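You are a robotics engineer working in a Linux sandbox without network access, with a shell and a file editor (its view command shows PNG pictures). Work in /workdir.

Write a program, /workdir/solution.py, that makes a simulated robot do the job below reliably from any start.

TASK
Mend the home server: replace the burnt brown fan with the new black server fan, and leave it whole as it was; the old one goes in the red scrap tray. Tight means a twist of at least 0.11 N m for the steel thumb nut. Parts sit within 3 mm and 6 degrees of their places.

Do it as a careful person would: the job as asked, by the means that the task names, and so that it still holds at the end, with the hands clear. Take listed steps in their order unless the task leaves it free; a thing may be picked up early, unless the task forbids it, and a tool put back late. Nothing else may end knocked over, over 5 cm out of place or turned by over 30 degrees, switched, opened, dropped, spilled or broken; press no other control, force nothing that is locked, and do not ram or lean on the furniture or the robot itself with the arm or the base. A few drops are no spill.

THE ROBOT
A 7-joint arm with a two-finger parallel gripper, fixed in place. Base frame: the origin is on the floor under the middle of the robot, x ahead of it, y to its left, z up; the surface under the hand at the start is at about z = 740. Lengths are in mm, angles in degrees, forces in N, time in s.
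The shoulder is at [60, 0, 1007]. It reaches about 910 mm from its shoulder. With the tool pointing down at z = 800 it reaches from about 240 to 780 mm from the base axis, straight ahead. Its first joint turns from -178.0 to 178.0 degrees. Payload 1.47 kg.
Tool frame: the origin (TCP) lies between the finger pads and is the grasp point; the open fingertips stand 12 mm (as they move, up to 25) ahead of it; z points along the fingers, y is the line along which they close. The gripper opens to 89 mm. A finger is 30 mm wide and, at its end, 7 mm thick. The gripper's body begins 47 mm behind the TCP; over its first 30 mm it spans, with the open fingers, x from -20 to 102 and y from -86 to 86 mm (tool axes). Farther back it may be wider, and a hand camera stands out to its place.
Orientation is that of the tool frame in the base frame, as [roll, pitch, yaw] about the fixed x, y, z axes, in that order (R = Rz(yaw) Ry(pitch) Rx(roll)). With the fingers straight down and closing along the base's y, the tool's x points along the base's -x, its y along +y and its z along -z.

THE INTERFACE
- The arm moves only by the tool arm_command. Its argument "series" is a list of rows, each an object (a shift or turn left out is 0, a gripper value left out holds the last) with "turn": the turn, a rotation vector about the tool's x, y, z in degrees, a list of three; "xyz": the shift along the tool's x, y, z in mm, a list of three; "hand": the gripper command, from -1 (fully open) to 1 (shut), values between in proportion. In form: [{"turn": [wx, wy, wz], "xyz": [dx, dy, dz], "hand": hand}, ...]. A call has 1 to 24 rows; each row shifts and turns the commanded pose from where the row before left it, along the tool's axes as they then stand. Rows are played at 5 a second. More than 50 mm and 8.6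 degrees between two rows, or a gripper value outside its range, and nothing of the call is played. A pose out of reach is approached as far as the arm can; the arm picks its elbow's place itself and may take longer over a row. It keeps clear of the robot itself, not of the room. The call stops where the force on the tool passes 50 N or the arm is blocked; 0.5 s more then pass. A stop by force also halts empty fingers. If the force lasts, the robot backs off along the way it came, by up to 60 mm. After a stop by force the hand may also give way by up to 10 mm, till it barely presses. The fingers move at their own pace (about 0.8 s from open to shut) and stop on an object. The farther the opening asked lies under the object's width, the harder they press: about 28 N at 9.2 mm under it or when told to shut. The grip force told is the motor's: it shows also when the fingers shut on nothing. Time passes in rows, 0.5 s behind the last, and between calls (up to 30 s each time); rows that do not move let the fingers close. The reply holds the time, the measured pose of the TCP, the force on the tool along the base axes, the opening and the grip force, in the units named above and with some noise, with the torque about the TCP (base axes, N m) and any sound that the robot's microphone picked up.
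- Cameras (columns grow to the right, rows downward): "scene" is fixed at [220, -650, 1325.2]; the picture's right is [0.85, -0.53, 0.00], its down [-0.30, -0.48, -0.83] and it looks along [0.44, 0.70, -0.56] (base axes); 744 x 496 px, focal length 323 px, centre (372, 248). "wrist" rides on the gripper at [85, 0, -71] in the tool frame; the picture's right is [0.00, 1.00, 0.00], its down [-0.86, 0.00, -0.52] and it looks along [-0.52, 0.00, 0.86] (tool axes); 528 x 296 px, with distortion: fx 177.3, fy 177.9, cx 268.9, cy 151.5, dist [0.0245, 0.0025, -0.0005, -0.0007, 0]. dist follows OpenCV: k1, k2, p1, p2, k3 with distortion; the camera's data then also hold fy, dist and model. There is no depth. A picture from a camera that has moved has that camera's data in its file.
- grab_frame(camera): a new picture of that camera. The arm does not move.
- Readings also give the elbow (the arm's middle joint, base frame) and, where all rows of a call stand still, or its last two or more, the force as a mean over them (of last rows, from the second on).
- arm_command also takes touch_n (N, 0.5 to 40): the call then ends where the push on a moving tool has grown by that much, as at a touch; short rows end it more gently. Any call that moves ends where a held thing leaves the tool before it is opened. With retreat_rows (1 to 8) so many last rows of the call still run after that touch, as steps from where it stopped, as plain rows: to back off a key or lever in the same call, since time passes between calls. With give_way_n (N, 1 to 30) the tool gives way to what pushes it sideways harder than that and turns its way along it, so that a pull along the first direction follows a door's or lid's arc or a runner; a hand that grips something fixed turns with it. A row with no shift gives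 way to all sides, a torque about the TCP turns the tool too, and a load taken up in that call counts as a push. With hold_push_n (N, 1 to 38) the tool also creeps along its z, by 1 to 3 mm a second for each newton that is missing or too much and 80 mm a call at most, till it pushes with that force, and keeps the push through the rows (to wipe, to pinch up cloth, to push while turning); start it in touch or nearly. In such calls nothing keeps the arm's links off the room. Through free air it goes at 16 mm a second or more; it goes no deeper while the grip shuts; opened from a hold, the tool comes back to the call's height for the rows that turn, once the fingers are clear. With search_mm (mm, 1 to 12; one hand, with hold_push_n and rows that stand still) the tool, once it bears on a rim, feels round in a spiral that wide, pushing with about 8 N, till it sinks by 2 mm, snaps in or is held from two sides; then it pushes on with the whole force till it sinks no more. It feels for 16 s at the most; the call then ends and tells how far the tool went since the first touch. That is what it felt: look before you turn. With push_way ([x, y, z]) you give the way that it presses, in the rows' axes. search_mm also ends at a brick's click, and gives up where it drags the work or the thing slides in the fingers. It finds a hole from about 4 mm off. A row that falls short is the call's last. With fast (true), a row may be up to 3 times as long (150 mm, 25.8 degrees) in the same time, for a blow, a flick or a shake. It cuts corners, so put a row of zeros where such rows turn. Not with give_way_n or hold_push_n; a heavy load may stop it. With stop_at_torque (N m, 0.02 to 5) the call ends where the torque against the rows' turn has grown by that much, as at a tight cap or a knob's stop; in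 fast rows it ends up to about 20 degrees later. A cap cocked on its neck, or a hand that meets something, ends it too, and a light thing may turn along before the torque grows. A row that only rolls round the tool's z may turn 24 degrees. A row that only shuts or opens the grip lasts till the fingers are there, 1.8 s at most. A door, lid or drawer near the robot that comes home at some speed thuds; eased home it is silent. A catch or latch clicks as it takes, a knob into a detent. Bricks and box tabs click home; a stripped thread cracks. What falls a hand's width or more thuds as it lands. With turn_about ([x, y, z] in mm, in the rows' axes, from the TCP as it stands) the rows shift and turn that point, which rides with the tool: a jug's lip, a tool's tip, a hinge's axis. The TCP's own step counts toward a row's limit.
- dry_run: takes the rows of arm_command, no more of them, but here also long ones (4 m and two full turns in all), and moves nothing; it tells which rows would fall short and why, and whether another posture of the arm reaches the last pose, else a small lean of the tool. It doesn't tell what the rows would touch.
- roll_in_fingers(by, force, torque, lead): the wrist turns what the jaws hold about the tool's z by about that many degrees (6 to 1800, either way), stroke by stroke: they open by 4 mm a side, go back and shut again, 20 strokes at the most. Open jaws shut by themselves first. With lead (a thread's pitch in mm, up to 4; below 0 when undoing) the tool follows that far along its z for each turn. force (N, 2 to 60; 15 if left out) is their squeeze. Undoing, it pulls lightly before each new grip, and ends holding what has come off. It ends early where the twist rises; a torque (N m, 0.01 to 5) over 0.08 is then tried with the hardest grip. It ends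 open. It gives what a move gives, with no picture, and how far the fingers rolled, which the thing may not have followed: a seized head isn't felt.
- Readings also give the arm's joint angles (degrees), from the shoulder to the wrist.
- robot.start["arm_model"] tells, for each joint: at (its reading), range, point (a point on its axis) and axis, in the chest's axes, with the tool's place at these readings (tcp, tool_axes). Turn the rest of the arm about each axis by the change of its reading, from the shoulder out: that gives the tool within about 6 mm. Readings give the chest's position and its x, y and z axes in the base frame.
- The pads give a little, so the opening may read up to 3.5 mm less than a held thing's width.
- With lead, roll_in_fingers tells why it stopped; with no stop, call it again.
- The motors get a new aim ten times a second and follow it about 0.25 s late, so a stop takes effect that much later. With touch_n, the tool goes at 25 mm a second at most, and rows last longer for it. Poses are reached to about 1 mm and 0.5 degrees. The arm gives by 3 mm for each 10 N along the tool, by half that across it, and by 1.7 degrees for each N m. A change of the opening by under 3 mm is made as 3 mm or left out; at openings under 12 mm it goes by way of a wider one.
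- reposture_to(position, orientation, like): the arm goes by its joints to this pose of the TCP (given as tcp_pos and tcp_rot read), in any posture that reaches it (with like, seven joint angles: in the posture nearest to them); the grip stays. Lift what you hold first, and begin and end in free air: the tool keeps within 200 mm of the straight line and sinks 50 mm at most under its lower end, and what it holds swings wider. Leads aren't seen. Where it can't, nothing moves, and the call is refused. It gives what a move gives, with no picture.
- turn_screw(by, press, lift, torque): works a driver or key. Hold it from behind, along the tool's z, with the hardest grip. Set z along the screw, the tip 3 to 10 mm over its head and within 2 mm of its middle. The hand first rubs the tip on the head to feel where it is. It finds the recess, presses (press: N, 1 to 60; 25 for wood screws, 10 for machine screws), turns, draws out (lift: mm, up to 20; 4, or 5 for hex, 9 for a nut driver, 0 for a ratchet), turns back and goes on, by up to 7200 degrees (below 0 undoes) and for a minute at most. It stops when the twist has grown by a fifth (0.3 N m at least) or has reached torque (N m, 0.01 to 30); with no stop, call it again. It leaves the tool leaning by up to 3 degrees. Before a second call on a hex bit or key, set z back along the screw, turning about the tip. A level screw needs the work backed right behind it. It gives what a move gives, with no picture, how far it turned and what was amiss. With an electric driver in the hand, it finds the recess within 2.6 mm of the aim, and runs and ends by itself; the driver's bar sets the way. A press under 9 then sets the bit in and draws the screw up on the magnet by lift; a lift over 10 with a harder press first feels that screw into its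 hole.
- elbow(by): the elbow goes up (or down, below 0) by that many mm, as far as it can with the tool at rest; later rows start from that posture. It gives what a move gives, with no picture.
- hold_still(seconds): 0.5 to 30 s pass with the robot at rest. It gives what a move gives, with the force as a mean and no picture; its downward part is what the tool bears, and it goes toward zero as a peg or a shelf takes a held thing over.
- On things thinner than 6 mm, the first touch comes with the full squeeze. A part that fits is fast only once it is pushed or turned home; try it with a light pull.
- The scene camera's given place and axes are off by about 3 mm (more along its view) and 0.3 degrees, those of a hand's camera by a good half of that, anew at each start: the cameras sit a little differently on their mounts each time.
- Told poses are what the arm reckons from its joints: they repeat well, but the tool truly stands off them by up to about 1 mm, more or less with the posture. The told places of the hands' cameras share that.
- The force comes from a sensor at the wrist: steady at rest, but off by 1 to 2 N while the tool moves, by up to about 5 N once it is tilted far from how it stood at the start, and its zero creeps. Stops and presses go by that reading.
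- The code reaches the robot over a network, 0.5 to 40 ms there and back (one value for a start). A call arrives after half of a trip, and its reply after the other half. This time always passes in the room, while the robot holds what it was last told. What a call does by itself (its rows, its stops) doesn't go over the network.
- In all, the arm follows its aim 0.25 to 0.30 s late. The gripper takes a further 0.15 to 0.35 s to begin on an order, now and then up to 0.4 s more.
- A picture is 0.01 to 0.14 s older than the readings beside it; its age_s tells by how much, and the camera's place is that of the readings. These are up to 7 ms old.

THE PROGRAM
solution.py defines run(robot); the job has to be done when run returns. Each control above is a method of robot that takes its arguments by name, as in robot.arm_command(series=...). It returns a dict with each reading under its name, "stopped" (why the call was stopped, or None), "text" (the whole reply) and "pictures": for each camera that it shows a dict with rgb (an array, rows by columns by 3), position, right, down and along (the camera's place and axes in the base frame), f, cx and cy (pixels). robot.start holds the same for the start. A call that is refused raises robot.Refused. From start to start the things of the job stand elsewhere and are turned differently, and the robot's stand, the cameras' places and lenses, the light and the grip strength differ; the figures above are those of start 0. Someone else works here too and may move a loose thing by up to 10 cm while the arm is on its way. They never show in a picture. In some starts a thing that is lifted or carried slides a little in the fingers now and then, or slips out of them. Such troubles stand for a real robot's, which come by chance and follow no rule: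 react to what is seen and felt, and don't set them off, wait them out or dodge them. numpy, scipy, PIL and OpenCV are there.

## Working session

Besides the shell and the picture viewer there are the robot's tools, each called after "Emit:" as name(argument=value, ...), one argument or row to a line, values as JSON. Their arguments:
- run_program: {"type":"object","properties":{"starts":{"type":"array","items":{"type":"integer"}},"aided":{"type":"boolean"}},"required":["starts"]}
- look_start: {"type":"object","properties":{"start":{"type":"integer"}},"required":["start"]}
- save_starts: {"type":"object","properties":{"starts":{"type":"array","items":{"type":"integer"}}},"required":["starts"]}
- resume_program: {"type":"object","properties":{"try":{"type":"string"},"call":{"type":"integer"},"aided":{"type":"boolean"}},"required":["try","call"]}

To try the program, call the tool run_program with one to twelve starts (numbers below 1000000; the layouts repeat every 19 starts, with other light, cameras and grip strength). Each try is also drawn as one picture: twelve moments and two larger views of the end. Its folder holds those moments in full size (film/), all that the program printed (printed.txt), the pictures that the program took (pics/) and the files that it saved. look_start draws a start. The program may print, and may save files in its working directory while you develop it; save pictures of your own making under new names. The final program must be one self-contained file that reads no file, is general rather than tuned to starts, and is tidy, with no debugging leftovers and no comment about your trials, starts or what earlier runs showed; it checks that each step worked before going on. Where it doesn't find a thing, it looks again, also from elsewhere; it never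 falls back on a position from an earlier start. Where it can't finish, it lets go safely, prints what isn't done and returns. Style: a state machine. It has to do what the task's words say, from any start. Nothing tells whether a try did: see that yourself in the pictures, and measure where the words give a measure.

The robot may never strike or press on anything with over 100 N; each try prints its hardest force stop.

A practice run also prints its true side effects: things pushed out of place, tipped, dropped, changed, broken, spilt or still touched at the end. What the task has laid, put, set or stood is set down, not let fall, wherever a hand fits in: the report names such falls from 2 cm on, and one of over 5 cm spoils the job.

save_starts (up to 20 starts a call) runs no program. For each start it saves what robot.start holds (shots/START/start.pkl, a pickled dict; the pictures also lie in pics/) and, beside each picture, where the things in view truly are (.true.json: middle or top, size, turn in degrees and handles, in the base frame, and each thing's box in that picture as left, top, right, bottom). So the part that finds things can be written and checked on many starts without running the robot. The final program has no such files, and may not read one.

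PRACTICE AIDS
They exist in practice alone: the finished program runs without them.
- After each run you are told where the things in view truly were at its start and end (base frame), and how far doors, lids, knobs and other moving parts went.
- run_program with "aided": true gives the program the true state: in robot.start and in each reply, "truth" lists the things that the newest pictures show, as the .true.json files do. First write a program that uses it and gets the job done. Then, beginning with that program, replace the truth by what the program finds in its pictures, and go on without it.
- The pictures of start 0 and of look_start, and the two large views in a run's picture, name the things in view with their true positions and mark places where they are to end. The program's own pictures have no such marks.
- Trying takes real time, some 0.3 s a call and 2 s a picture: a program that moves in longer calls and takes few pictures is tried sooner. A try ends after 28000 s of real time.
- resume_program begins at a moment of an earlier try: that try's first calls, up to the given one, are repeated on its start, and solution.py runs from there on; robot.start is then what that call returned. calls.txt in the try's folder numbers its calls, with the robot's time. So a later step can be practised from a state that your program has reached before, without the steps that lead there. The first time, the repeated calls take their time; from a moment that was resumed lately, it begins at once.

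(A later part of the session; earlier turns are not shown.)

Emit:
run_program(
  starts=[1036,1037,1038,1039,1040,1041,1042,1043,1044,1045,1046,1047],
)

```text
start 1036: the program ran to its end; ended at 821 s after 467 calls; force stops 0; side effects: none; picture: runs/039_start1036/film.png
truly, at the start (base frame, mm): open home server middle [451.0, 376.0, 770.0], turned -50.0 degrees; black server fan middle [401.0, 403.0, 765.0], turned -50.0 degrees; black server fan middle [716.0, 298.0, 760.0], turned 108.0 degrees; black server fan middle [469.0, 323.0, 765.0], turned -50.0 degrees; blue fan bar middle [435.0, 363.0, 793.0], turned -50.0 degrees; steel thumb nut middle [377.0, 432.0, 794.0], turned -50.0 degrees; steel thumb nut middle [493.0, 294.0, 794.0], turned -50.0 degrees; burnt brown fan middle [435.0, 363.0, 765.0], turned -50.0 degrees; red scrap tray top [187.0, 570.0, 744.0], turned -35.0 degrees; red scrap tray middle [187.0, 570.0, 754.0], turned -35.0 degrees
truly, at the end (base frame, mm): open home server middle [451.0, 376.0, 770.0], turned -50.0 degrees; black server fan middle [401.0, 402.0, 765.0], turned -50.0 degrees; black server fan middle [435.0, 363.0, 765.0], turned -50.0 degrees; black server fan middle [468.0, 323.0, 765.0], turned -50.0 degrees; blue fan bar middle [434.0, 363.0, 793.0], turned -50.0 degrees; steel thumb nut middle [377.0, 432.0, 794.0], turned -104.0 degrees; steel thumb nut middle [493.0, 294.0, 794.0], turned -48.0 degrees; burnt brown fan middle [185.0, 571.0, 764.0], turned -35.0 degrees; red scrap tray top [187.0, 570.0, 744.0], turned -35.0 degrees; server leaflet middle [555.0, 591.0, 883.0], turned -35.0 degrees
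fetch: the new fan slipped
Done: the new fan is in, the bar is clamped, and the burnt fan is in the tray.

start 1037: the program ran to its end; ended at 830 s after 484 calls; force stops 0; side effects: none; picture: runs/039_start1037/film.png
truly, at the start (base frame, mm): open home server middle [388.0, 459.0, 770.0], turned -50.0 degrees; black server fan middle [339.0, 486.0, 765.0], turned -50.0 degrees; black server fan middle [696.0, 314.0, 760.0], turned -70.0 degrees; black server fan middle [405.0, 406.0, 765.0], turned -50.0 degrees; blue fan bar middle [372.0, 446.0, 793.0], turned -50.0 degrees; steel thumb nut middle [314.0, 515.0, 794.0], turned -50.0 degrees; steel thumb nut middle [429.0, 377.0, 794.0], turned -50.0 degrees; burnt brown fan middle [372.0, 446.0, 765.0], turned -50.0 degrees; red scrap tray top [174.0, 603.0, 744.0], turned -32.0 degrees
truly, at the end (base frame, mm): open home server middle [387.0, 459.0, 770.0], turned -51.0 degrees; black server fan middle [338.0, 485.0, 765.0], turned -51.0 degrees; black server fan middle [371.0, 446.0, 765.0], turned -51.0 degrees; black server fan middle [404.0, 405.0, 765.0], turned -50.0 degrees; blue fan bar middle [371.0, 446.0, 793.0], turned -51.0 degrees; steel thumb nut middle [314.0, 515.0, 794.0], turned -124.0 degrees; steel thumb nut middle [428.0, 376.0, 794.0], turned 23.0 degrees; burnt brown fan middle [174.0, 604.0, 764.0], turned -31.0 degrees; red scrap tray top [174.0, 603.0, 744.0], turned -32.0 degrees; server leaflet middle [556.0, 639.0, 883.0], turned -31.0 degrees; red scrap tray middle [174.0, 603.0, 754.0], turned -32.0 degrees
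park: the right nut slipped
Done: the new fan is in, the bar is clamped, and the burnt fan is in the tray.

start 1038: the program ran to its end; ended at 709 s after 420 calls; force stops 0; side effects: none; picture: runs/039_start1038/film.png
truly, at the start (base frame, mm): open home server middle [431.0, 410.0, 770.0], turned -23.0 degrees; black server fan middle [375.0, 411.0, 765.0], turned -23.0 degrees; black server fan middle [652.0, 356.0, 760.0], turned -36.0 degrees; black server fan middle [472.0, 371.0, 765.0], turned -23.0 degrees; blue fan bar middle [423.0, 391.0, 793.0], turned -23.0 degrees; steel thumb nut middle [340.0, 426.0, 794.0], turned -23.0 degrees; steel thumb nut middle [507.0, 357.0, 794.0], turned -23.0 degrees; burnt brown fan middle [423.0, 391.0, 765.0], turned -23.0 degrees; red scrap tray top [264.0, 584.0, 744.0], turned -38.0 degrees
truly, at the end (base frame, mm): open home server middle [431.0, 410.0, 770.0], turned -23.0 degrees; black server fan middle [375.0, 411.0, 765.0], turned -23.0 degrees; black server fan middle [424.0, 391.0, 765.0], turned -23.0 degrees; black server fan middle [471.0, 371.0, 765.0], turned -23.0 degrees; blue fan bar middle [424.0, 391.0, 793.0], turned -23.0 degrees; steel thumb nut middle [340.0, 426.0, 794.0], turned -67.0 degrees; steel thumb nut middle [506.0, 356.0, 794.0], turned -175.0 degrees; burnt brown fan middle [263.0, 584.0, 764.0], turned -38.0 degrees; red scrap tray top [264.0, 584.0, 744.0], turned -38.0 degrees; server leaflet middle [635.0, 572.0, 883.0], turned -39.0 degrees; red scrap tray middle [264.0, 584.0, 754.0], turned -38.0 degrees
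Done: the new fan is in, the bar is clamped, and the burnt fan is in the tray.

start 1039: the program ran to its end; ended at 709 s after 416 calls; force stops 0; side effects: none; picture: runs/039_start1039/film.png
truly, at the start (base frame, mm): open home server middle [574.0, 154.0, 770.0], turned -41.0 degrees; black server fan middle [521.0, 172.0, 765.0], turned -41.0 degrees; black server fan middle [682.0, -8.0, 760.0], turned 85.0 degrees; black server fan middle [600.0, 104.0, 765.0], turned -41.0 degrees; blue fan bar middle [560.0, 138.0, 793.0], turned -41.0 degrees; steel thumb nut middle [493.0, 197.0, 794.0], turned -41.0 degrees; steel thumb nut middle [628.0, 79.0, 794.0], turned -41.0 degrees; burnt brown fan middle [560.0, 138.0, 765.0], turned -41.0 degrees; red scrap tray top [403.0, 417.0, 744.0], turned -52.0 degrees
truly, at the end (base frame, mm): open home server middle [573.0, 154.0, 770.0], turned -41.0 degrees; black server fan middle [520.0, 172.0, 765.0], turned -41.0 degrees; black server fan middle [559.0, 138.0, 765.0], turned -41.0 degrees; black server fan middle [599.0, 104.0, 765.0], turned -41.0 degrees; blue fan bar middle [559.0, 138.0, 793.0], turned -41.0 degrees; steel thumb nut middle [492.0, 197.0, 794.0], turned -53.0 degrees; steel thumb nut middle [627.0, 79.0, 794.0], turned -34.0 degrees; burnt brown fan middle [403.0, 418.0, 764.0], turned -52.0 degrees; red scrap tray top [403.0, 417.0, 744.0], turned -52.0 degrees; server leaflet middle [757.0, 311.0, 883.0], turned -49.0 degrees
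Done: the new fan is in, the bar is clamped, and the burnt fan is in the tray.

start 1040: the program ran to its end; ended at 707 s after 414 calls; force stops 0; side effects: none; picture: runs/039_start1040/film.png
truly, at the start (base frame, mm): open home server middle [454.0, 355.0, 770.0], turned -55.0 degrees; black server fan middle [408.0, 386.0, 765.0], turned -55.0 degrees; black server fan middle [596.0, 161.0, 760.0], turned 87.0 degrees; black server fan middle [468.0, 301.0, 765.0], turned -55.0 degrees; blue fan bar middle [438.0, 343.0, 793.0], turned -55.0 degrees; steel thumb nut middle [386.0, 417.0, 794.0], turned -55.0 degrees; steel thumb nut middle [490.0, 270.0, 794.0], turned -55.0 degrees; burnt brown fan middle [438.0, 343.0, 765.0], turned -55.0 degrees; red scrap tray top [242.0, 576.0, 744.0], turned -41.0 degrees
truly, at the end (base frame, mm): open home server middle [454.0, 355.0, 770.0], turned -55.0 degrees; black server fan middle [407.0, 385.0, 765.0], turned -55.0 degrees; black server fan middle [437.0, 342.0, 765.0], turned -55.0 degrees; black server fan middle [467.0, 300.0, 765.0], turned -55.0 degrees; blue fan bar middle [437.0, 343.0, 793.0], turned -55.0 degrees; steel thumb nut middle [385.0, 416.0, 794.0], turned -117.0 degrees; steel thumb nut middle [489.0, 269.0, 794.0], turned -64.0 degrees; burnt brown fan middle [242.0, 577.0, 764.0], turned -41.0 degrees; red scrap tray top [242.0, 576.0, 744.0], turned -41.0 degrees; server leaflet middle [511.0, 625.0, 883.0], turned -43.0 degrees
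Done: the new fan is in, the bar is clamped, and the burnt fan is in the tray.

start 1041: the program ran to its end; ended at 1569 s after 989 calls; force stops 0; side effects: fw nut1 on the floor; picture: runs/039_start1041/film.png
truly, at the start (base frame, mm): open home server middle [616.0, 340.0, 770.0], turned -61.0 degrees; black server fan middle [573.0, 376.0, 765.0], turned -61.0 degrees; black server fan middle [798.0, 228.0, 760.0], turned 36.0 degrees; black server fan middle [623.0, 285.0, 765.0], turned -61.0 degrees; blue fan bar middle [598.0, 330.0, 793.0], turned -61.0 degrees; steel thumb nut middle [555.0, 409.0, 794.0], turned -61.0 degrees; steel thumb nut middle [641.0, 251.0, 794.0], turned -61.0 degrees; burnt brown fan middle [598.0, 330.0, 765.0], turned -61.0 degrees; red scrap tray top [416.0, 548.0, 744.0], turned -45.0 degrees; red scrap tray middle [416.0, 548.0, 754.0], turned -45.0 degrees
truly, at the end (base frame, mm): open home server middle [616.0, 340.0, 770.0], turned -61.0 degrees; black server fan middle [573.0, 376.0, 765.0], turned -61.0 degrees; black server fan middle [598.0, 330.0, 765.0], turned -61.0 degrees; black server fan middle [623.0, 284.0, 765.0], turned -61.0 degrees; blue fan bar middle [597.0, 330.0, 793.0], turned -61.0 degrees; steel thumb nut middle [555.0, 409.0, 794.0], turned -102.0 degrees; burnt brown fan middle [417.0, 548.0, 764.0], turned -45.0 degrees; red scrap tray top [416.0, 548.0, 744.0], turned -45.0 degrees; red scrap tray middle [416.0, 548.0, 754.0], turned -45.0 degrees; server leaflet middle [759.0, 525.0, 883.0], turned -45.0 degrees
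tighten_nut: the right nut is not on its stud
fetch: the right nut slipped
search_map: the right nut is not to be seen within reach
search_map: the right nut is not to be seen within reach
search_map: the right nut is not to be seen within reach
search_map: the right nut is not to be seen within reach
search_map: the right nut is not to be seen within reach
search_map: the right nut is not to be seen within reach
search_map: the right nut is not to be seen within reach
search_map: the right nut is not to be seen within reach
Not done: the right nut is not in the server.

start 1042: the program ran to its end; ended at 718 s after 421 calls; force stops 0; side effects: none; picture: runs/039_start1042/film.png
truly, at the start (base frame, mm): open home server middle [435.0, 357.0, 770.0], turned -46.0 degrees; black server fan middle [384.0, 380.0, 765.0], turned -46.0 degrees; black server fan middle [637.0, 229.0, 760.0], turned -92.0 degrees; black server fan middle [457.0, 306.0, 765.0], turned -46.0 degrees; blue fan bar middle [420.0, 343.0, 793.0], turned -46.0 degrees; steel thumb nut middle [357.0, 407.0, 794.0], turned -46.0 degrees; steel thumb nut middle [483.0, 278.0, 794.0], turned -46.0 degrees; burnt brown fan middle [420.0, 343.0, 765.0], turned -46.0 degrees; red scrap tray top [247.0, 533.0, 744.0], turned -41.0 degrees; red scrap tray middle [247.0, 533.0, 754.0], turned -41.0 degrees
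truly, at the end (base frame, mm): open home server middle [435.0, 357.0, 770.0], turned -46.0 degrees; black server fan middle [383.0, 380.0, 765.0], turned -46.0 degrees; black server fan middle [420.0, 343.0, 765.0], turned -46.0 degrees; black server fan middle [456.0, 305.0, 765.0], turned -46.0 degrees; blue fan bar middle [419.0, 343.0, 793.0], turned -46.0 degrees; steel thumb nut middle [357.0, 407.0, 794.0], turned -111.0 degrees; steel thumb nut middle [483.0, 278.0, 794.0], turned -71.0 degrees; burnt brown fan middle [245.0, 534.0, 764.0], turned -41.0 degrees; red scrap tray top [247.0, 533.0, 744.0], turned -41.0 degrees; server leaflet middle [588.0, 533.0, 883.0], turned -45.0 degrees; red scrap tray middle [247.0, 533.0, 754.0], turned -41.0 degrees
park: the right nut slipped
Done: the new fan is in, the bar is clamped, and the burnt fan is in the tray.

start 1043: the program ran to its end; ended at 670 s after 407 calls; force stops 0; side effects: none; picture: runs/039_start1043/film.png
truly, at the start (base frame, mm): open home server middle [382.0, 367.0, 770.0], turned -46.0 degrees; black server fan middle [332.0, 390.0, 765.0], turned -46.0 degrees; black server fan middle [609.0, 331.0, 760.0], turned -60.0 degrees; black server fan middle [404.0, 315.0, 765.0], turned -46.0 degrees; blue fan bar middle [368.0, 352.0, 793.0], turned -46.0 degrees; steel thumb nut middle [305.0, 417.0, 794.0], turned -46.0 degrees; steel thumb nut middle [430.0, 288.0, 794.0], turned -46.0 degrees; burnt brown fan middle [368.0, 353.0, 765.0], turned -46.0 degrees; red scrap tray top [179.0, 521.0, 744.0], turned -32.0 degrees
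truly, at the end (base frame, mm): open home server middle [382.0, 366.0, 770.0], turned -46.0 degrees; black server fan middle [331.0, 389.0, 765.0], turned -46.0 degrees; black server fan middle [368.0, 352.0, 765.0], turned -47.0 degrees; black server fan middle [403.0, 314.0, 765.0], turned -46.0 degrees; blue fan bar middle [366.0, 352.0, 793.0], turned -46.0 degrees; steel thumb nut middle [305.0, 417.0, 794.0], turned -108.0 degrees; steel thumb nut middle [429.0, 287.0, 794.0], turned -46.0 degrees; burnt brown fan middle [178.0, 523.0, 764.0], turned -32.0 degrees; red scrap tray top [179.0, 521.0, 744.0], turned -32.0 degrees; server leaflet middle [608.0, 513.0, 883.0], turned -28.0 degrees; red scrap tray middle [179.0, 521.0, 754.0], turned -32.0 degrees
Done: the new fan is in, the bar is clamped, and the burnt fan is in the tray.

start 1044: the program ran to its end; ended at 679 s after 412 calls; force stops 0; side effects: none; picture: runs/039_start1044/film.png
truly, at the start (base frame, mm): open home server middle [468.0, 292.0, 770.0], turned -60.0 degrees; black server fan middle [425.0, 326.0, 765.0], turned -60.0 degrees; black server fan middle [588.0, 138.0, 760.0], turned -138.0 degrees; black server fan middle [477.0, 236.0, 765.0], turned -60.0 degrees; blue fan bar middle [451.0, 281.0, 793.0], turned -60.0 degrees; steel thumb nut middle [406.0, 359.0, 794.0], turned -60.0 degrees; steel thumb nut middle [496.0, 203.0, 794.0], turned -60.0 degrees; burnt brown fan middle [451.0, 281.0, 765.0], turned -60.0 degrees; red scrap tray top [222.0, 548.0, 744.0], turned -43.0 degrees; red scrap tray middle [222.0, 548.0, 754.0], turned -43.0 degrees
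truly, at the end (base frame, mm): open home server middle [468.0, 291.0, 770.0], turned -60.0 degrees; black server fan middle [424.0, 326.0, 765.0], turned -60.0 degrees; black server fan middle [450.0, 281.0, 765.0], turned -60.0 degrees; black server fan middle [476.0, 236.0, 765.0], turned -60.0 degrees; blue fan bar middle [449.0, 281.0, 793.0], turned -60.0 degrees; steel thumb nut middle [405.0, 359.0, 794.0], turned -119.0 degrees; steel thumb nut middle [495.0, 203.0, 794.0], turned -64.0 degrees; burnt brown fan middle [221.0, 550.0, 764.0], turned -42.0 degrees; red scrap tray top [222.0, 548.0, 744.0], turned -43.0 degrees; server leaflet middle [586.0, 530.0, 883.0], turned -43.0 degrees
Done: the new fan is in, the bar is clamped, and the burnt fan is in the tray.

start 1045: the program ran to its end; ended at 732 s after 424 calls; force stops 0; side effects: none; picture: runs/039_start1045/film.png
truly, at the start (base frame, mm): open home server middle [478.0, 477.0, 770.0], turned -50.0 degrees; black server fan middle [429.0, 504.0, 765.0], turned -50.0 degrees; black server fan middle [672.0, 375.0, 760.0], turned -120.0 degrees; black server fan middle [495.0, 424.0, 765.0], turned -50.0 degrees; blue fan bar middle [462.0, 464.0, 793.0], turned -50.0 degrees; steel thumb nut middle [404.0, 533.0, 794.0], turned -50.0 degrees; steel thumb nut middle [520.0, 395.0, 794.0], turned -50.0 degrees; burnt brown fan middle [462.0, 464.0, 765.0], turned -50.0 degrees; red scrap tray top [240.0, 676.0, 744.0], turned -34.0 degrees; red scrap tray middle [240.0, 676.0, 754.0], turned -34.0 degrees
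truly, at the end (base frame, mm): open home server middle [478.0, 477.0, 770.0], turned -50.0 degrees; black server fan middle [428.0, 503.0, 765.0], turned -50.0 degrees; black server fan middle [462.0, 464.0, 765.0], turned -50.0 degrees; black server fan middle [495.0, 424.0, 765.0], turned -50.0 degrees; blue fan bar middle [461.0, 464.0, 793.0], turned -50.0 degrees; steel thumb nut middle [404.0, 533.0, 794.0], turned -114.0 degrees; steel thumb nut middle [520.0, 395.0, 794.0], turned -68.0 degrees; burnt brown fan middle [239.0, 677.0, 764.0], turned -35.0 degrees; red scrap tray top [240.0, 676.0, 744.0], turned -34.0 degrees; server leaflet middle [555.0, 711.0, 883.0], turned -32.0 degrees
Done: the new fan is in, the bar is clamped, and the burnt fan is in the tray.

start 1046: the program ran to its end; ended at 694 s after 412 calls; force stops 0; side effects: none; picture: runs/039_start1046/film.png
truly, at the start (base frame, mm): open home server middle [479.0, 385.0, 770.0], turned -48.0 degrees; black server fan middle [429.0, 410.0, 765.0], turned -48.0 degrees; black server fan middle [654.0, 124.0, 760.0], turned 28.0 degrees; black server fan middle [498.0, 333.0, 765.0], turned -48.0 degrees; blue fan bar middle [463.0, 371.0, 793.0], turned -48.0 degrees; steel thumb nut middle [403.0, 438.0, 794.0], turned -48.0 degrees; steel thumb nut middle [524.0, 304.0, 794.0], turned -48.0 degrees; burnt brown fan middle [463.0, 371.0, 765.0], turned -48.0 degrees; red scrap tray top [334.0, 572.0, 744.0], turned -54.0 degrees; red scrap tray middle [334.0, 572.0, 754.0], turned -54.0 degrees
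truly, at the end (base frame, mm): open home server middle [478.0, 384.0, 770.0], turned -48.0 degrees; black server fan middle [428.0, 409.0, 765.0], turned -48.0 degrees; black server fan middle [463.0, 371.0, 765.0], turned -48.0 degrees; black server fan middle [498.0, 332.0, 765.0], turned -48.0 degrees; blue fan bar middle [463.0, 370.0, 793.0], turned -48.0 degrees; steel thumb nut middle [403.0, 437.0, 794.0], turned -109.0 degrees; steel thumb nut middle [524.0, 304.0, 794.0], turned -48.0 degrees; burnt brown fan middle [333.0, 573.0, 764.0], turned -55.0 degrees; red scrap tray top [334.0, 572.0, 744.0], turned -54.0 degrees; server leaflet middle [715.0, 439.0, 883.0], turned -54.0 degrees; red scrap tray middle [334.0, 572.0, 754.0], turned -54.0 degrees
Done: the new fan is in, the bar is clamped, and the burnt fan is in the tray.

start 1047: the program ran to its end; ended at 712 s after 416 calls; force stops 0; side effects: none; picture: runs/039_start1047/film.png
truly, at the start (base frame, mm): open home server middle [544.0, 277.0, 770.0], turned -43.0 degrees; black server fan middle [492.0, 298.0, 765.0], turned -43.0 degrees; black server fan middle [726.0, 199.0, 760.0], turned 180.0 degrees; black server fan middle [568.0, 227.0, 765.0], turned -43.0 degrees; blue fan bar middle [530.0, 262.0, 793.0], turned -43.0 degrees; steel thumb nut middle [465.0, 324.0, 794.0], turned -43.0 degrees; steel thumb nut middle [596.0, 201.0, 794.0], turned -43.0 degrees; burnt brown fan middle [530.0, 262.0, 765.0], turned -43.0 degrees; red scrap tray top [316.0, 533.0, 744.0], turned -47.0 degrees; red scrap tray middle [316.0, 533.0, 754.0], turned -47.0 degrees; server leaflet middle [596.0, 523.0, 883.0], turned -46.0 degrees
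truly, at the end (base frame, mm): open home server middle [543.0, 277.0, 770.0], turned -43.0 degrees; black server fan middle [491.0, 297.0, 765.0], turned -43.0 degrees; black server fan middle [529.0, 262.0, 765.0], turned -44.0 degrees; black server fan middle [567.0, 226.0, 765.0], turned -43.0 degrees; blue fan bar middle [528.0, 262.0, 793.0], turned -44.0 degrees; steel thumb nut middle [464.0, 324.0, 794.0], turned 65.0 degrees; steel thumb nut middle [594.0, 200.0, 794.0], turned -25.0 degrees; burnt brown fan middle [315.0, 534.0, 764.0], turned -46.0 degrees; red scrap tray top [316.0, 533.0, 744.0], turned -47.0 degrees; server leaflet middle [596.0, 523.0, 883.0], turned -46.0 degrees
Done: the new fan is in, the bar is clamped, and the burnt fan is in the tray.
```

```bash
cd /workdir && sed -n 1005,1500p solution.py
```

```text
        self.aim, self.aim_axes = pose.position, pose.axes


# ---------------------------------------------------------------- the job

@dataclass(eq=False)
class Kind:
    """A kind of part. Gripped `width` wide, it has the TCP `hold` over its underside; it is seen by a face
    `mark` over its underside, and that is `seat` over the table when it is fitted."""
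    size: tuple
    height: float
    width: float
    opening: float
    hold: float
    mark: float
    seat: float
    skin: Skin


NUT = Kind((NUT_WIDTH, NUT_WIDTH), NUT_HEIGHT, NUT_WIDTH, 36, 27.0, NUT_HEIGHT, BAR_SEAT + BAR_PLATE,
           Skin.of_turned_steel(NUT_PROFILE))
BAR = Kind(BAR_SIZE, HANDLE_TOP, HANDLE_SIZE[1], 30, 30.0, BAR_PLATE, BAR_SEAT,
           Skin.of_blocks(((*BAR_SIZE, BAR_PLATE), (BAR_PLATE - HANDLE_TOP) / 2),
                          ((*HANDLE_SIZE, HANDLE_TOP - BAR_PLATE), BAR_PLATE / 2)))
FAN = Kind(FAN_SIZE, FAN_HEIGHT, FAN_SIZE[1], 44, 45.0, FAN_HEIGHT, FAN_SEAT,
           Skin.of_blocks(((*FAN_SIZE, FAN_HEIGHT), 0)))

TRAVEL = 120.0
SURVEY = 150.0
LOOK = 200.0
OVERVIEW = 345.0
LEANS = (0, -22, 22, 45, 56, 64)
TILTS = (-40, 40)
STROKE = 200.0
STROKE_LEAD = PITCH * STROKE / 360
LOOSE_NUT_RISE = 5.0
SEATED_TORQUE = 0.12
TIGHT_TORQUE = 0.2
FIRM_TORQUE = 0.27
PATIENCE = 12


@dataclass(eq=False)
class Part:
    """`place` is one of: server, hand, table, tray, lost. The fields from `hold` on tell how it sits in the hand."""
    name: str
    kind: Kind
    place: str
    slot: float = 0.0
    tight: bool = True
    frame: Frame = None
    body: Body = None
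    misses: list = field(default_factory=list)
    hold: float = 0.0
    offset: float = 0.0
    skew: float = 0.0
    tries_left: int = 0


@dataclass
class Grip:
    """A way to take a part as it lies, and the slant of the hand in which to lay it down again."""
    cost: float
    pose: Pose
    width: float
    opening: float
    skew: float
    goal: Pose


def lead_of(stroke):
    """How far the hand follows a nut in the stroke of this number: along the thread, and no farther."""
    return STROKE_LEAD if stroke * STROKE_LEAD < LOOSE_NUT_RISE else 0.0


def place_pads(middle, width, slack, points, faces, beyond, relief):
    """The places of the TCP, turned like `middle`, that set the pads on two faces of a part, and their costs.

    `points` are those of the part between the pads, and `beyond` those that the fingers have to miss."""
    aside, depth, margin = np.reshape(np.meshgrid(range(-20, 21, 2), (19, 11), (1, 3)), (3, -1))
    axes, tip = middle.axes, finger_tip(width)
    lowest = axes @ (-np.sign(middle.lean) * FINGER_WIDTH / 2, 0, tip)
    tcps = middle.position - lowest + np.outer(aside, at(towards(middle.facing), 0)) - np.outer(depth, UP)
    hand = np.vstack([hand_outline(width + slack), hand_outline(width)]) @ axes.T
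    tcps[:, 2] += np.maximum(margin - relief.clearance(tcps[:, None] + hand), 0)

    def on_pad(some):
        x, _, z = np.moveaxis((some - tcps[:, None]) @ axes, -1, 0)
        return np.minimum(tip - z, FINGER_WIDTH / 2 - np.abs(x))

    x, _, z = np.moveaxis((points - tcps[:, None]) @ axes, -1, 0)
    cover = np.minimum(*(on_pad(face).max(axis=1) for face in faces))
    costs = 0.2 * np.abs(aside) - 5 * margin - 4 * np.minimum(cover, 10) - on_pad(points).mean(axis=1) / 2
    sound = (cover > 2.5) & np.all(z > -18 - np.abs(x) / 4, axis=1) & np.all(on_pad(beyond) < -3, axis=1)
    return tcps[sound], costs[sound]


class Job:
    """The state machine: each state is a method that returns the next one."""

    def __init__(self, robot):
        self.robot = robot
        self.arm = Arm(robot)
        self.mount = np.zeros(6)
        self.table_z = 740.0
        self.server = self.table = self.tray = None
        self.stations, self.surveys = {}, {}
        self.air = 0.0
        self.nuts = [Part(name, NUT, 'server', side * STUD_SPAN / 2)
                     for name, side in (('left nut', -1), ('right nut', 1))]
        self.bar = Part('bar', BAR, 'server')
        self.old_fan = Part('burnt fan', FAN, 'server')
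        self.new_fan = Part('new fan', FAN, 'lost')
        self.parts = [*self.nuts, self.bar, self.old_fan, self.new_fan]
        self.part = None
        self.visits = Counter()

    def run(self):
        state = self.find_server
        while state:
            self.visits[state, self.part] += 1
            if state != self.choose and self.visits[state, self.part] > PATIENCE:
                break
            try:
                state = state()
            except Dropped:
                print('%s: the %s slipped' % (state.__name__, self.part.name))
                self.left_at('lost')
                state = self.recover
            except (Failed, self.robot.Refused) as trouble:
                print('%s: %s' % (state.__name__, trouble))
                state = self.recover
            except Hopeless as trouble:
                print(trouble)
                break
        if state:
            self.give_up()

    # ------------------------------------------------------------ looking

    def z(self, height):
        return self.table_z + height

    def snap(self):
        view = View(self.robot.grab_frame(camera='wrist')['pictures']['wrist'], self.mount)
        view.hide_fingers(self.arm.position, self.arm.axes, self.arm.opening)
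        if self.arm.holding:
            length = BAR_SIZE[0] / 2 if self.part.kind is BAR else 22
            corners = [(x, y, z) for x in (-length, length) for y in np.array((-0.5, 0.5)) * (self.arm.opening + 5)
                       for z in (self.part.kind.hold + 5, self.part.kind.hold - self.part.kind.mark - 2)]
            view.hide(self.arm.position + np.array(corners) @ self.arm.axes.T)
        return view

    def look(self, pose, opening=None):
        self.travel(pose, opening)
        return self.snap()

    def rise(self):
        """Takes the hand up over everything that stands on the table."""
        here = self.arm.pose
        high = here.at_height(max(here.z, self.z(TRAVEL)))
        if here.z < high.z - 1 or here.lean > STRONG_LEAN:
            self.arm.move(high, self.arm.eased(high), step=20)

    def unwind(self):
        """Brings the arm back into its plain posture, high over the table's near edge."""
        bearing = self.arm.bearing(self.arm.aim)
        pose = Pose(self.arm.out_at(bearing, 480), self.z(OVERVIEW + 60), bearing)
        with suppress(Failed):
            self.arm.move(replace(pose, facing=self.arm.pose.facing))
        for lean in (0, 30, 50):
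            with suppress(self.robot.Refused):
                self.arm.unwind(replace(pose, lean=lean))
                break

    def ways_to(self, pose):
        """The straight way to a pose, and detours ever nearer to the robot."""
        high = pose.at_height(max(pose.z, self.z(TRAVEL)))
        arrival = [self.arm.eased(high), high, pose]
        yield arrival
        for radius in range(640, 390, -60):
            yield [self.arm.drawn_in(each, radius) for each in (self.arm.pose, arrival[0])] + arrival

    def hazard(self, poses):
        """Whether a way leaves the arm's reach, and how much of the hand comes close to something tall at worst."""
        way, hand = self.arm.way_through(poses, 35), hand_outline(self.arm.opening)
        brushes = max(self.table.brushes(position + hand @ axes.T) for position, axes in way) if self.table else 0
        return not all(self.arm.in_reach(position, axes, 0) for position, axes in way), brushes

    def travel(self, pose, opening=None):
        here, way = self.arm.pose, [pose]
        if distance(here.point, pose.point) > 12 or abs(wrap(here.facing - pose.facing)) > 12:
            self.rise()
            if self.arm.contorted():
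                self.unwind()
            way = min(self.ways_to(pose), key=self.hazard)
        self.arm.move(*way, step=25 if self.arm.holding else 35, opening=opening)

    def overview(self, bearing, radius=560.0, outward=False):
        point = self.arm.out_at(bearing, min(radius, 620.0) + 80 * outward)
        return Pose(point, self.z(OVERVIEW), bearing, 40 if outward else 20)

    def station(self, u, height=TRAVEL, turn=180):
        return Pose(self.server.point(u), self.z(height), self.server.yaw + turn)

    def high_station(self):
        return self.overview(self.arm.bearing(self.server.origin), self.arm.radius(self.server.origin) - 30)

    def locate(self, u, turn=180):
        """Hovers over a place on the bar's line and finds the server anew; returns the view from there."""
        for _ in range(5):
            view = self.look(self.station(u, turn=turn))
            found = self.stations[round(u), turn].find(view, self.server)
            if found is None:
                found = self.stations['high'].find(self.look(self.high_station()), self.server)
                if found is None:
                    raise Failed('the server is not where it was')
                self.server = found
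                continue
            settled = distance(found.point(u), self.server.point(u)) < 2 and abs(found.yaw - self.server.yaw) < 1
            self.server = found
            if settled:
                return view
        raise Failed('the server could not be located')

    def map_table(self, spread=22):
        middle = self.high_station()
        side = 1 if self.arm.bearing(self.arm.position) > middle.facing else -1
        poses = [self.overview(middle.facing + side * swing * spread, self.arm.radius(middle.point), outward)
                 for swing, outward in ((1, False), (1, True), (0, False), (-1, True), (-1, False))]
        views = [self.look(pose, None if self.arm.holding else FULL_OPENING) for pose in poses]
        self.table = Table(views, self.server, self.table_z, self.arm.shoulder)

    def relief(self):
        """What is known to stand on the table, but for the part in question."""
        blocks = [(self.server.moved(u, v), size, height) for u, v, *size, height in CASE_BLOCKS]
        blocks += [(self.server.moved(u), FAN_SIZE, FAN_SEAT + FAN_HEIGHT) for u in FAN_SLOTS if u != self.old_fan.slot]
        if self.tray:
            length, width = TRAY_SIZE
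            blocks += [(self.tray, TRAY_SIZE, TRAY_FLOOR)]
            blocks += [(self.tray.moved(side * length / 2), (6, width), TRAY_RIM) for side in (-1, 1)]
            blocks += [(self.tray.moved(0, side * width / 2), (length, 6), TRAY_RIM) for side in (-1, 1)]
        for part in self.parts:
            if part is self.part or part.place in ('hand', 'lost'):
                continue
            frame, level = (self.server.moved(part.slot), part.kind.seat) if part.place == 'server' else (part.frame, 0)
            blocks += [(frame, part.kind.size, level + part.kind.mark)]
            if part.kind is BAR:
                blocks += [(frame, HANDLE_SIZE, level + HANDLE_TOP)]
        return Relief(self.table, blocks)

    def lookout(self, point, height, facing=None):
        """The pose nearest to one over the point that is in reach and clear of tall things."""
        bearing = self.arm.bearing(point)
        if facing is None:
            facing = bearing + (90 if self.arm.twist(self.arm.position, self.arm.pose.facing) > 0 else -90)
        for inward in sorted(range(405, -300, -15), key=abs):
            pose = Pose(point - inward * towards(bearing), self.z(height), facing)
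            if self.arm.reaches(pose) and not self.table.brushes(pose.hand(FULL_OPENING)):
                return pose
        raise Failed('there is no pose to look from')

    def survey(self, frame, height):
        """Views of a place from four sides."""
        sides = [frame.moved(0, v, turn) for turn, v in ((180, -60), (180, 60), (0, 60), (0, -60))]
        order = -1 if abs(wrap(self.arm.pose.facing - frame.yaw)) < 90 else 1
        views = [self.look(self.lookout(side.point(30), height, side.yaw), FULL_OPENING) for side in sides[::order]]
        return views[::order]

    def survey_server(self):
        """Plans of the server from four sides, without the nuts' places on the studs and on the table."""
        middle = self.server.moved(0, CASE_OFFSET)
        views = self.survey(middle, SURVEY)
        places = [(self.server.point(nut.slot), NUT.seat) for nut in self.nuts]
        places += [(nut.frame.origin, 0) for nut in self.nuts if nut.place == 'table']
        for view, (point, level) in product(views, places):
            view.hide(at(point, self.z(level + NUT_HEIGHT / 2)) + 1.25 * NUT.skin.points)
        return [Plan(view, middle, self.z(20), (260, 230), 1.0) for view in views]

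    def paint(self, rgb):
        """How well each colour suits the part in question."""
        if self.part is self.bar:
            return blueness(rgb)
        if self.part is self.old_fan:
            return brownness(rgb)
        if self.part is self.new_fan:
            return self.table.darkness(rgb) * (1 - brownness(rgb))
        return greyness(rgb) * (1 - self.table.darkness(rgb))

    def spot(self, view, guess, within):
        """The frame of the part, if it stands upright on the table near the guess."""
        part = self.part
        z = self.z(part.kind.mark)
        if part.kind is FAN:
            frame = find_fan(view, guess, z, within)
        elif part.kind is BAR:
            frame = find_bar(view, guess, z, within)
        else:
            point = find_nut(view, guess.origin, z, within)
            frame = None if point is None else Frame(point, guess.yaw)
        if frame is None:
            return None
        footing = np.vstack([frame.corners(np.multiply(part.kind.size, 0.8) - 6), frame.origin])
        if self.relief().height(footing).any() or not self.table.read(self.table.top, frame.origin):
            return None
        plan = Plan(view, frame, z, 40, 1.0)
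        middle = box(plan.u, plan.v, *part.kind.size) < -2
        beside = plan.seen & (box(plan.u, plan.v, *part.kind.size) > 8)
        suits = self.paint(plan.rgb)[middle].mean() > 0.4
        return frame if suits and self.table.shows_bare(plan)[beside].mean() > 0.25 else None

    def offset_in_hand(self, part, view):
        """How far the held part seems to sit along the tool's x, or None."""
        view = View(view.picture, self.mount)
        hand = Frame(self.arm.position, self.arm.pose.facing)
        z = self.arm.position[2] - part.kind.hold + part.kind.mark
        if part.kind is NUT:
            point = find_nut(view, hand.origin, z, 10)
        elif part.kind is FAN:
            frame = find_fan(view, hand.moved(0, 0, part.skew), z, 20, 0)
            point = frame and frame.origin
        else:
            hole = hand.moved(STUD_SPAN / 2)
            frame, score = find_shape(view, hole, z, 12, 0, bar_hole_shape, 10, blueness, 0.1, (0.4,))
            point = frame.point(-STUD_SPAN / 2) if score > 0.5 else None
        return None if point is None else float(hand.local(point)[0])

    # ------------------------------------------------------------ getting to know the scene

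    def find_server(self):
        """Finds the blue bar between its nuts, and makes sure of it from a second viewpoint."""
        around, z = self.arm.shoulder[:2], self.z(BAR_SEAT + 8)
        sightings = [entry for picture in self.robot.start['pictures'].values()
                     for entry in find_clamped_bars(View(picture), around, z, 780, 2)]
        sightings = [frame for frame, _ in sorted(sightings, key=lambda entry: -entry[1])]
        first = self.arm.bearing(self.arm.position)
        bearings = [self.arm.bearing(frame.origin) for frame in sightings[:2]]
        bearings += [first + swing for swing in (-35, 0, -70, 35, -100)]
        self.arm.move(self.arm.pose.at_height(max(self.arm.pose.z, self.z(OVERVIEW))), opening=FULL_OPENING)
        for bearing in bearings:
            pose = self.overview(bearing)
            found = find_clamped_bars(self.look(pose), pose.point, z, 350, 1)
            if not found or found[0][1] < 0.7:
                continue
            frame = found[0][0]
            second = self.look(self.overview(self.arm.bearing(frame.origin) + 12))
            again = find_clamped_bars(second, frame.origin, z, 30, 1)
            if again and again[0][1] > 0.75 and distance(again[0][0].origin, frame.origin) < 15:
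                tangent = self.arm.bearing(frame.origin) - 90
                self.server = Frame(again[0][0].origin, tangent + wrap(again[0][0].yaw - tangent, 180))
                return self.calibrate
        raise Hopeless('The server is not to be seen.')

    def calibrate(self):
        """Views both nuts from all round and touches one; that fixes the camera's mount, the studs and the height."""
        left, right = (nut.slot for nut in self.nuts)
        sightings = []

        def sight(pose, within):
            view = self.look(pose)
            points = [find_nut(view, self.server.point(u), self.z(NUT_TOP), within) for u in (left, right)]
            sightings.extend((view.picture, side, view.project(at(point, self.z(NUT_TOP))))
                             for side, point in zip((-1, 1), points) if point is not None)
            return view, points

        _, points = sight(self.station(0, TRAVEL + 40, 90), 22)
        if any(point is None for point in points) or abs(distance(*points) - STUD_SPAN) > 12:
            raise Failed('the two nuts are not to be seen')
        self.server = Frame(np.mean(points, axis=0), heading(points[1] - points[0]))
        for u in (right, left):
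            sight(self.station(u, turn=0), 12)
        views = {(round(u), turn): sight(self.station(u, turn=turn), 12)[0]
                 for u, turn in ((0, 0), (0, 180), (right, 180), (left, 180))}
        if len(sightings) < 8:
            raise Failed('the nuts were seen too seldom')
        self.mount, self.server, _ = calibrate(sightings, self.server, self.z(NUT_TOP))
        self.table_z = self.touch_top(left, NUT_TOP) - NUT_TOP
        self.mount, self.server, misfit = calibrate(sightings, self.server, self.z(NUT_TOP))
        if misfit > 0.5:
            raise Failed('the views of the nuts disagree')
        for key, view in views.items():
            view.remount(self.mount)
            self.stations[key] = Likeness(view, self.server, self.z(30))
        self.map_table()
        self.stations['high'] = Likeness(self.table.views[2], self.server, self.z(30))
        self.tray = self.seek_tray()
        self.part = self.new_fan
        return self.search_map

    def touch_top(self, u, height):
        """The level of something on the bar's line, expected at that height, felt with the shut fingers."""
        facing = self.arm.pose.facing
        pose = Pose(self.server.point(u), self.z(height + FINGER_TIP + 14), facing)
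        self.travel(pose.at_height(self.z(TRAVEL)), 0)
        self.arm.move(pose)
        if not self.arm.feel(pose.z - 24, 3):
            raise Failed('nothing was felt under the fingers')
        top = self.arm.position[2] - FINGER_TIP + 0.5
        self.arm.move(pose.at_height(self.z(TRAVEL)))
        return top

    # ------------------------------------------------------------ what comes next

    def choose(self):
        if self.part and self.part.place == 'hand':
            return self.use_for(self.part)
        if self.part and self.part.place == 'lost':
            return self.search_nearby if self.part.frame else self.search_table
        if NUT not in self.surveys or self.old_fan.place == 'tray' and FAN not in self.surveys:
            return self.memorise
        if self.old_fan.place == 'server':
            self.part = next(part for part in (*self.nuts, self.bar, self.old_fan) if part.place == 'server')
            return {NUT: self.undo_nut, BAR: self.lift_bar, FAN: self.pull_fan}[self.part.kind]
        for self.part in (self.old_fan, self.new_fan, self.bar, *self.nuts):
            if self.part.place in ('table', 'lost'):
                return self.fetch if self.part.place == 'table' else self.choose
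            if not self.part.tight:
                return self.tighten_nut
        return self.inspect

    def use_for(self, part):
        if part is self.old_fan:
            return self.scrap_fan
        if part.tries_left == 0:
            return self.park
        part.tries_left -= 1
        return {NUT: self.fit_nut, BAR: self.fit_bar, FAN: self.fit_fan}[part.kind]

    def memorise(self):
        """Notes how the server looks, whole for the nuts and open for the fan, to tell later what fell into it."""
        self.travel(self.station(0), FULL_OPENING)
        self.locate(0)
        self.surveys[FAN if self.old_fan.place == 'tray' else NUT] = self.survey_server()
        return self.choose

    def recover(self):
        """Gets the hand clear after a setback."""
        if not self.arm.holding and self.arm.opening > 3 and self.arm.reading['finger_force'] > 5:
            self.arm.set_fingers(self.arm.opening + 12)
        with suppress(Failed):
            self.rise()
        return self.choose if self.table else self.find_server

    # ------------------------------------------------------------ taking and leaving parts

    def lower_round(self, pose, opening, above=22):
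        """Lowers the open fingers round a part, ready to stop at a touch."""
        self.travel(pose.at_height(pose.z + above), opening)
        if self.arm.feel(pose.z, 6, step=4) and self.arm.position[2] > pose.z + 2.5:
            raise Failed('the fingers met something beside the %s' % self.part.name)

    def now_holds(self, hold, tries_left=0, skew=0.0):
        part = self.part
        self.arm.holding, part.place = True, 'hand'
        part.hold, part.offset, part.skew, part.tries_left = hold, 0.0, skew, tries_left

    def left_at(self, place):
        part, pose = self.part, self.arm.pose
        part.place, part.frame = place, Frame(pose.point, pose.facing).moved(part.offset, 0, part.skew)

    def take(self, skew, tries_left=0):
        """Grips the part between the fingers and notes how it sits."""
        part = self.part
        if not self.arm.grip(part.kind.width):
            raise Failed('the fingers did not close on the %s' % part.name)
        self.now_holds(part.kind.hold, tries_left, skew=skew)
        part.offset = self.offset_in_hand(part, self.snap()) or 0.0

    def pull_out(self, place):
        """Lifts the gripped part off its place; one that sticks is left there."""
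        if self.arm.feel(self.arm.pose.z + 20, 10, step=3):
            self.let_go(place)
            raise Failed('the %s sticks' % self.part.name)

    def set_down(self, pose, above=30):
        """Lowers the held part till it stands, at about the pose's height."""
        self.travel(pose.at_height(pose.z + above))
        if not self.arm.feel(pose.z - 30, 3, step=2):
            raise Failed('the %s found nothing to stand on' % self.part.name)

    def let_go(self, place, slack=16):
        pose = self.arm.pose
        if pose.tilt:
            self.arm.move(pose.at_height(pose.z + 6))
        self.arm.set_fingers(self.arm.opening + slack)
        self.left_at(place)
        if pose.tilt:
            self.arm.move(Pose(pose.point - 25 * pose.axes[:2, 2], pose.z + 25, pose.facing))
        self.rise()

    def parking(self, near, width, skew, roomy=False):
        """A pose over bare table near a given one, off the edge, with room for the part and the hand; or None.

        A roomy place lets the part tip over, and the hand slant across the arm, where the wrist is at ease."""
        table, relief = self.table, self.relief()
        room = table.room(table.bare & (relief.height(table.xy) == 0))
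```

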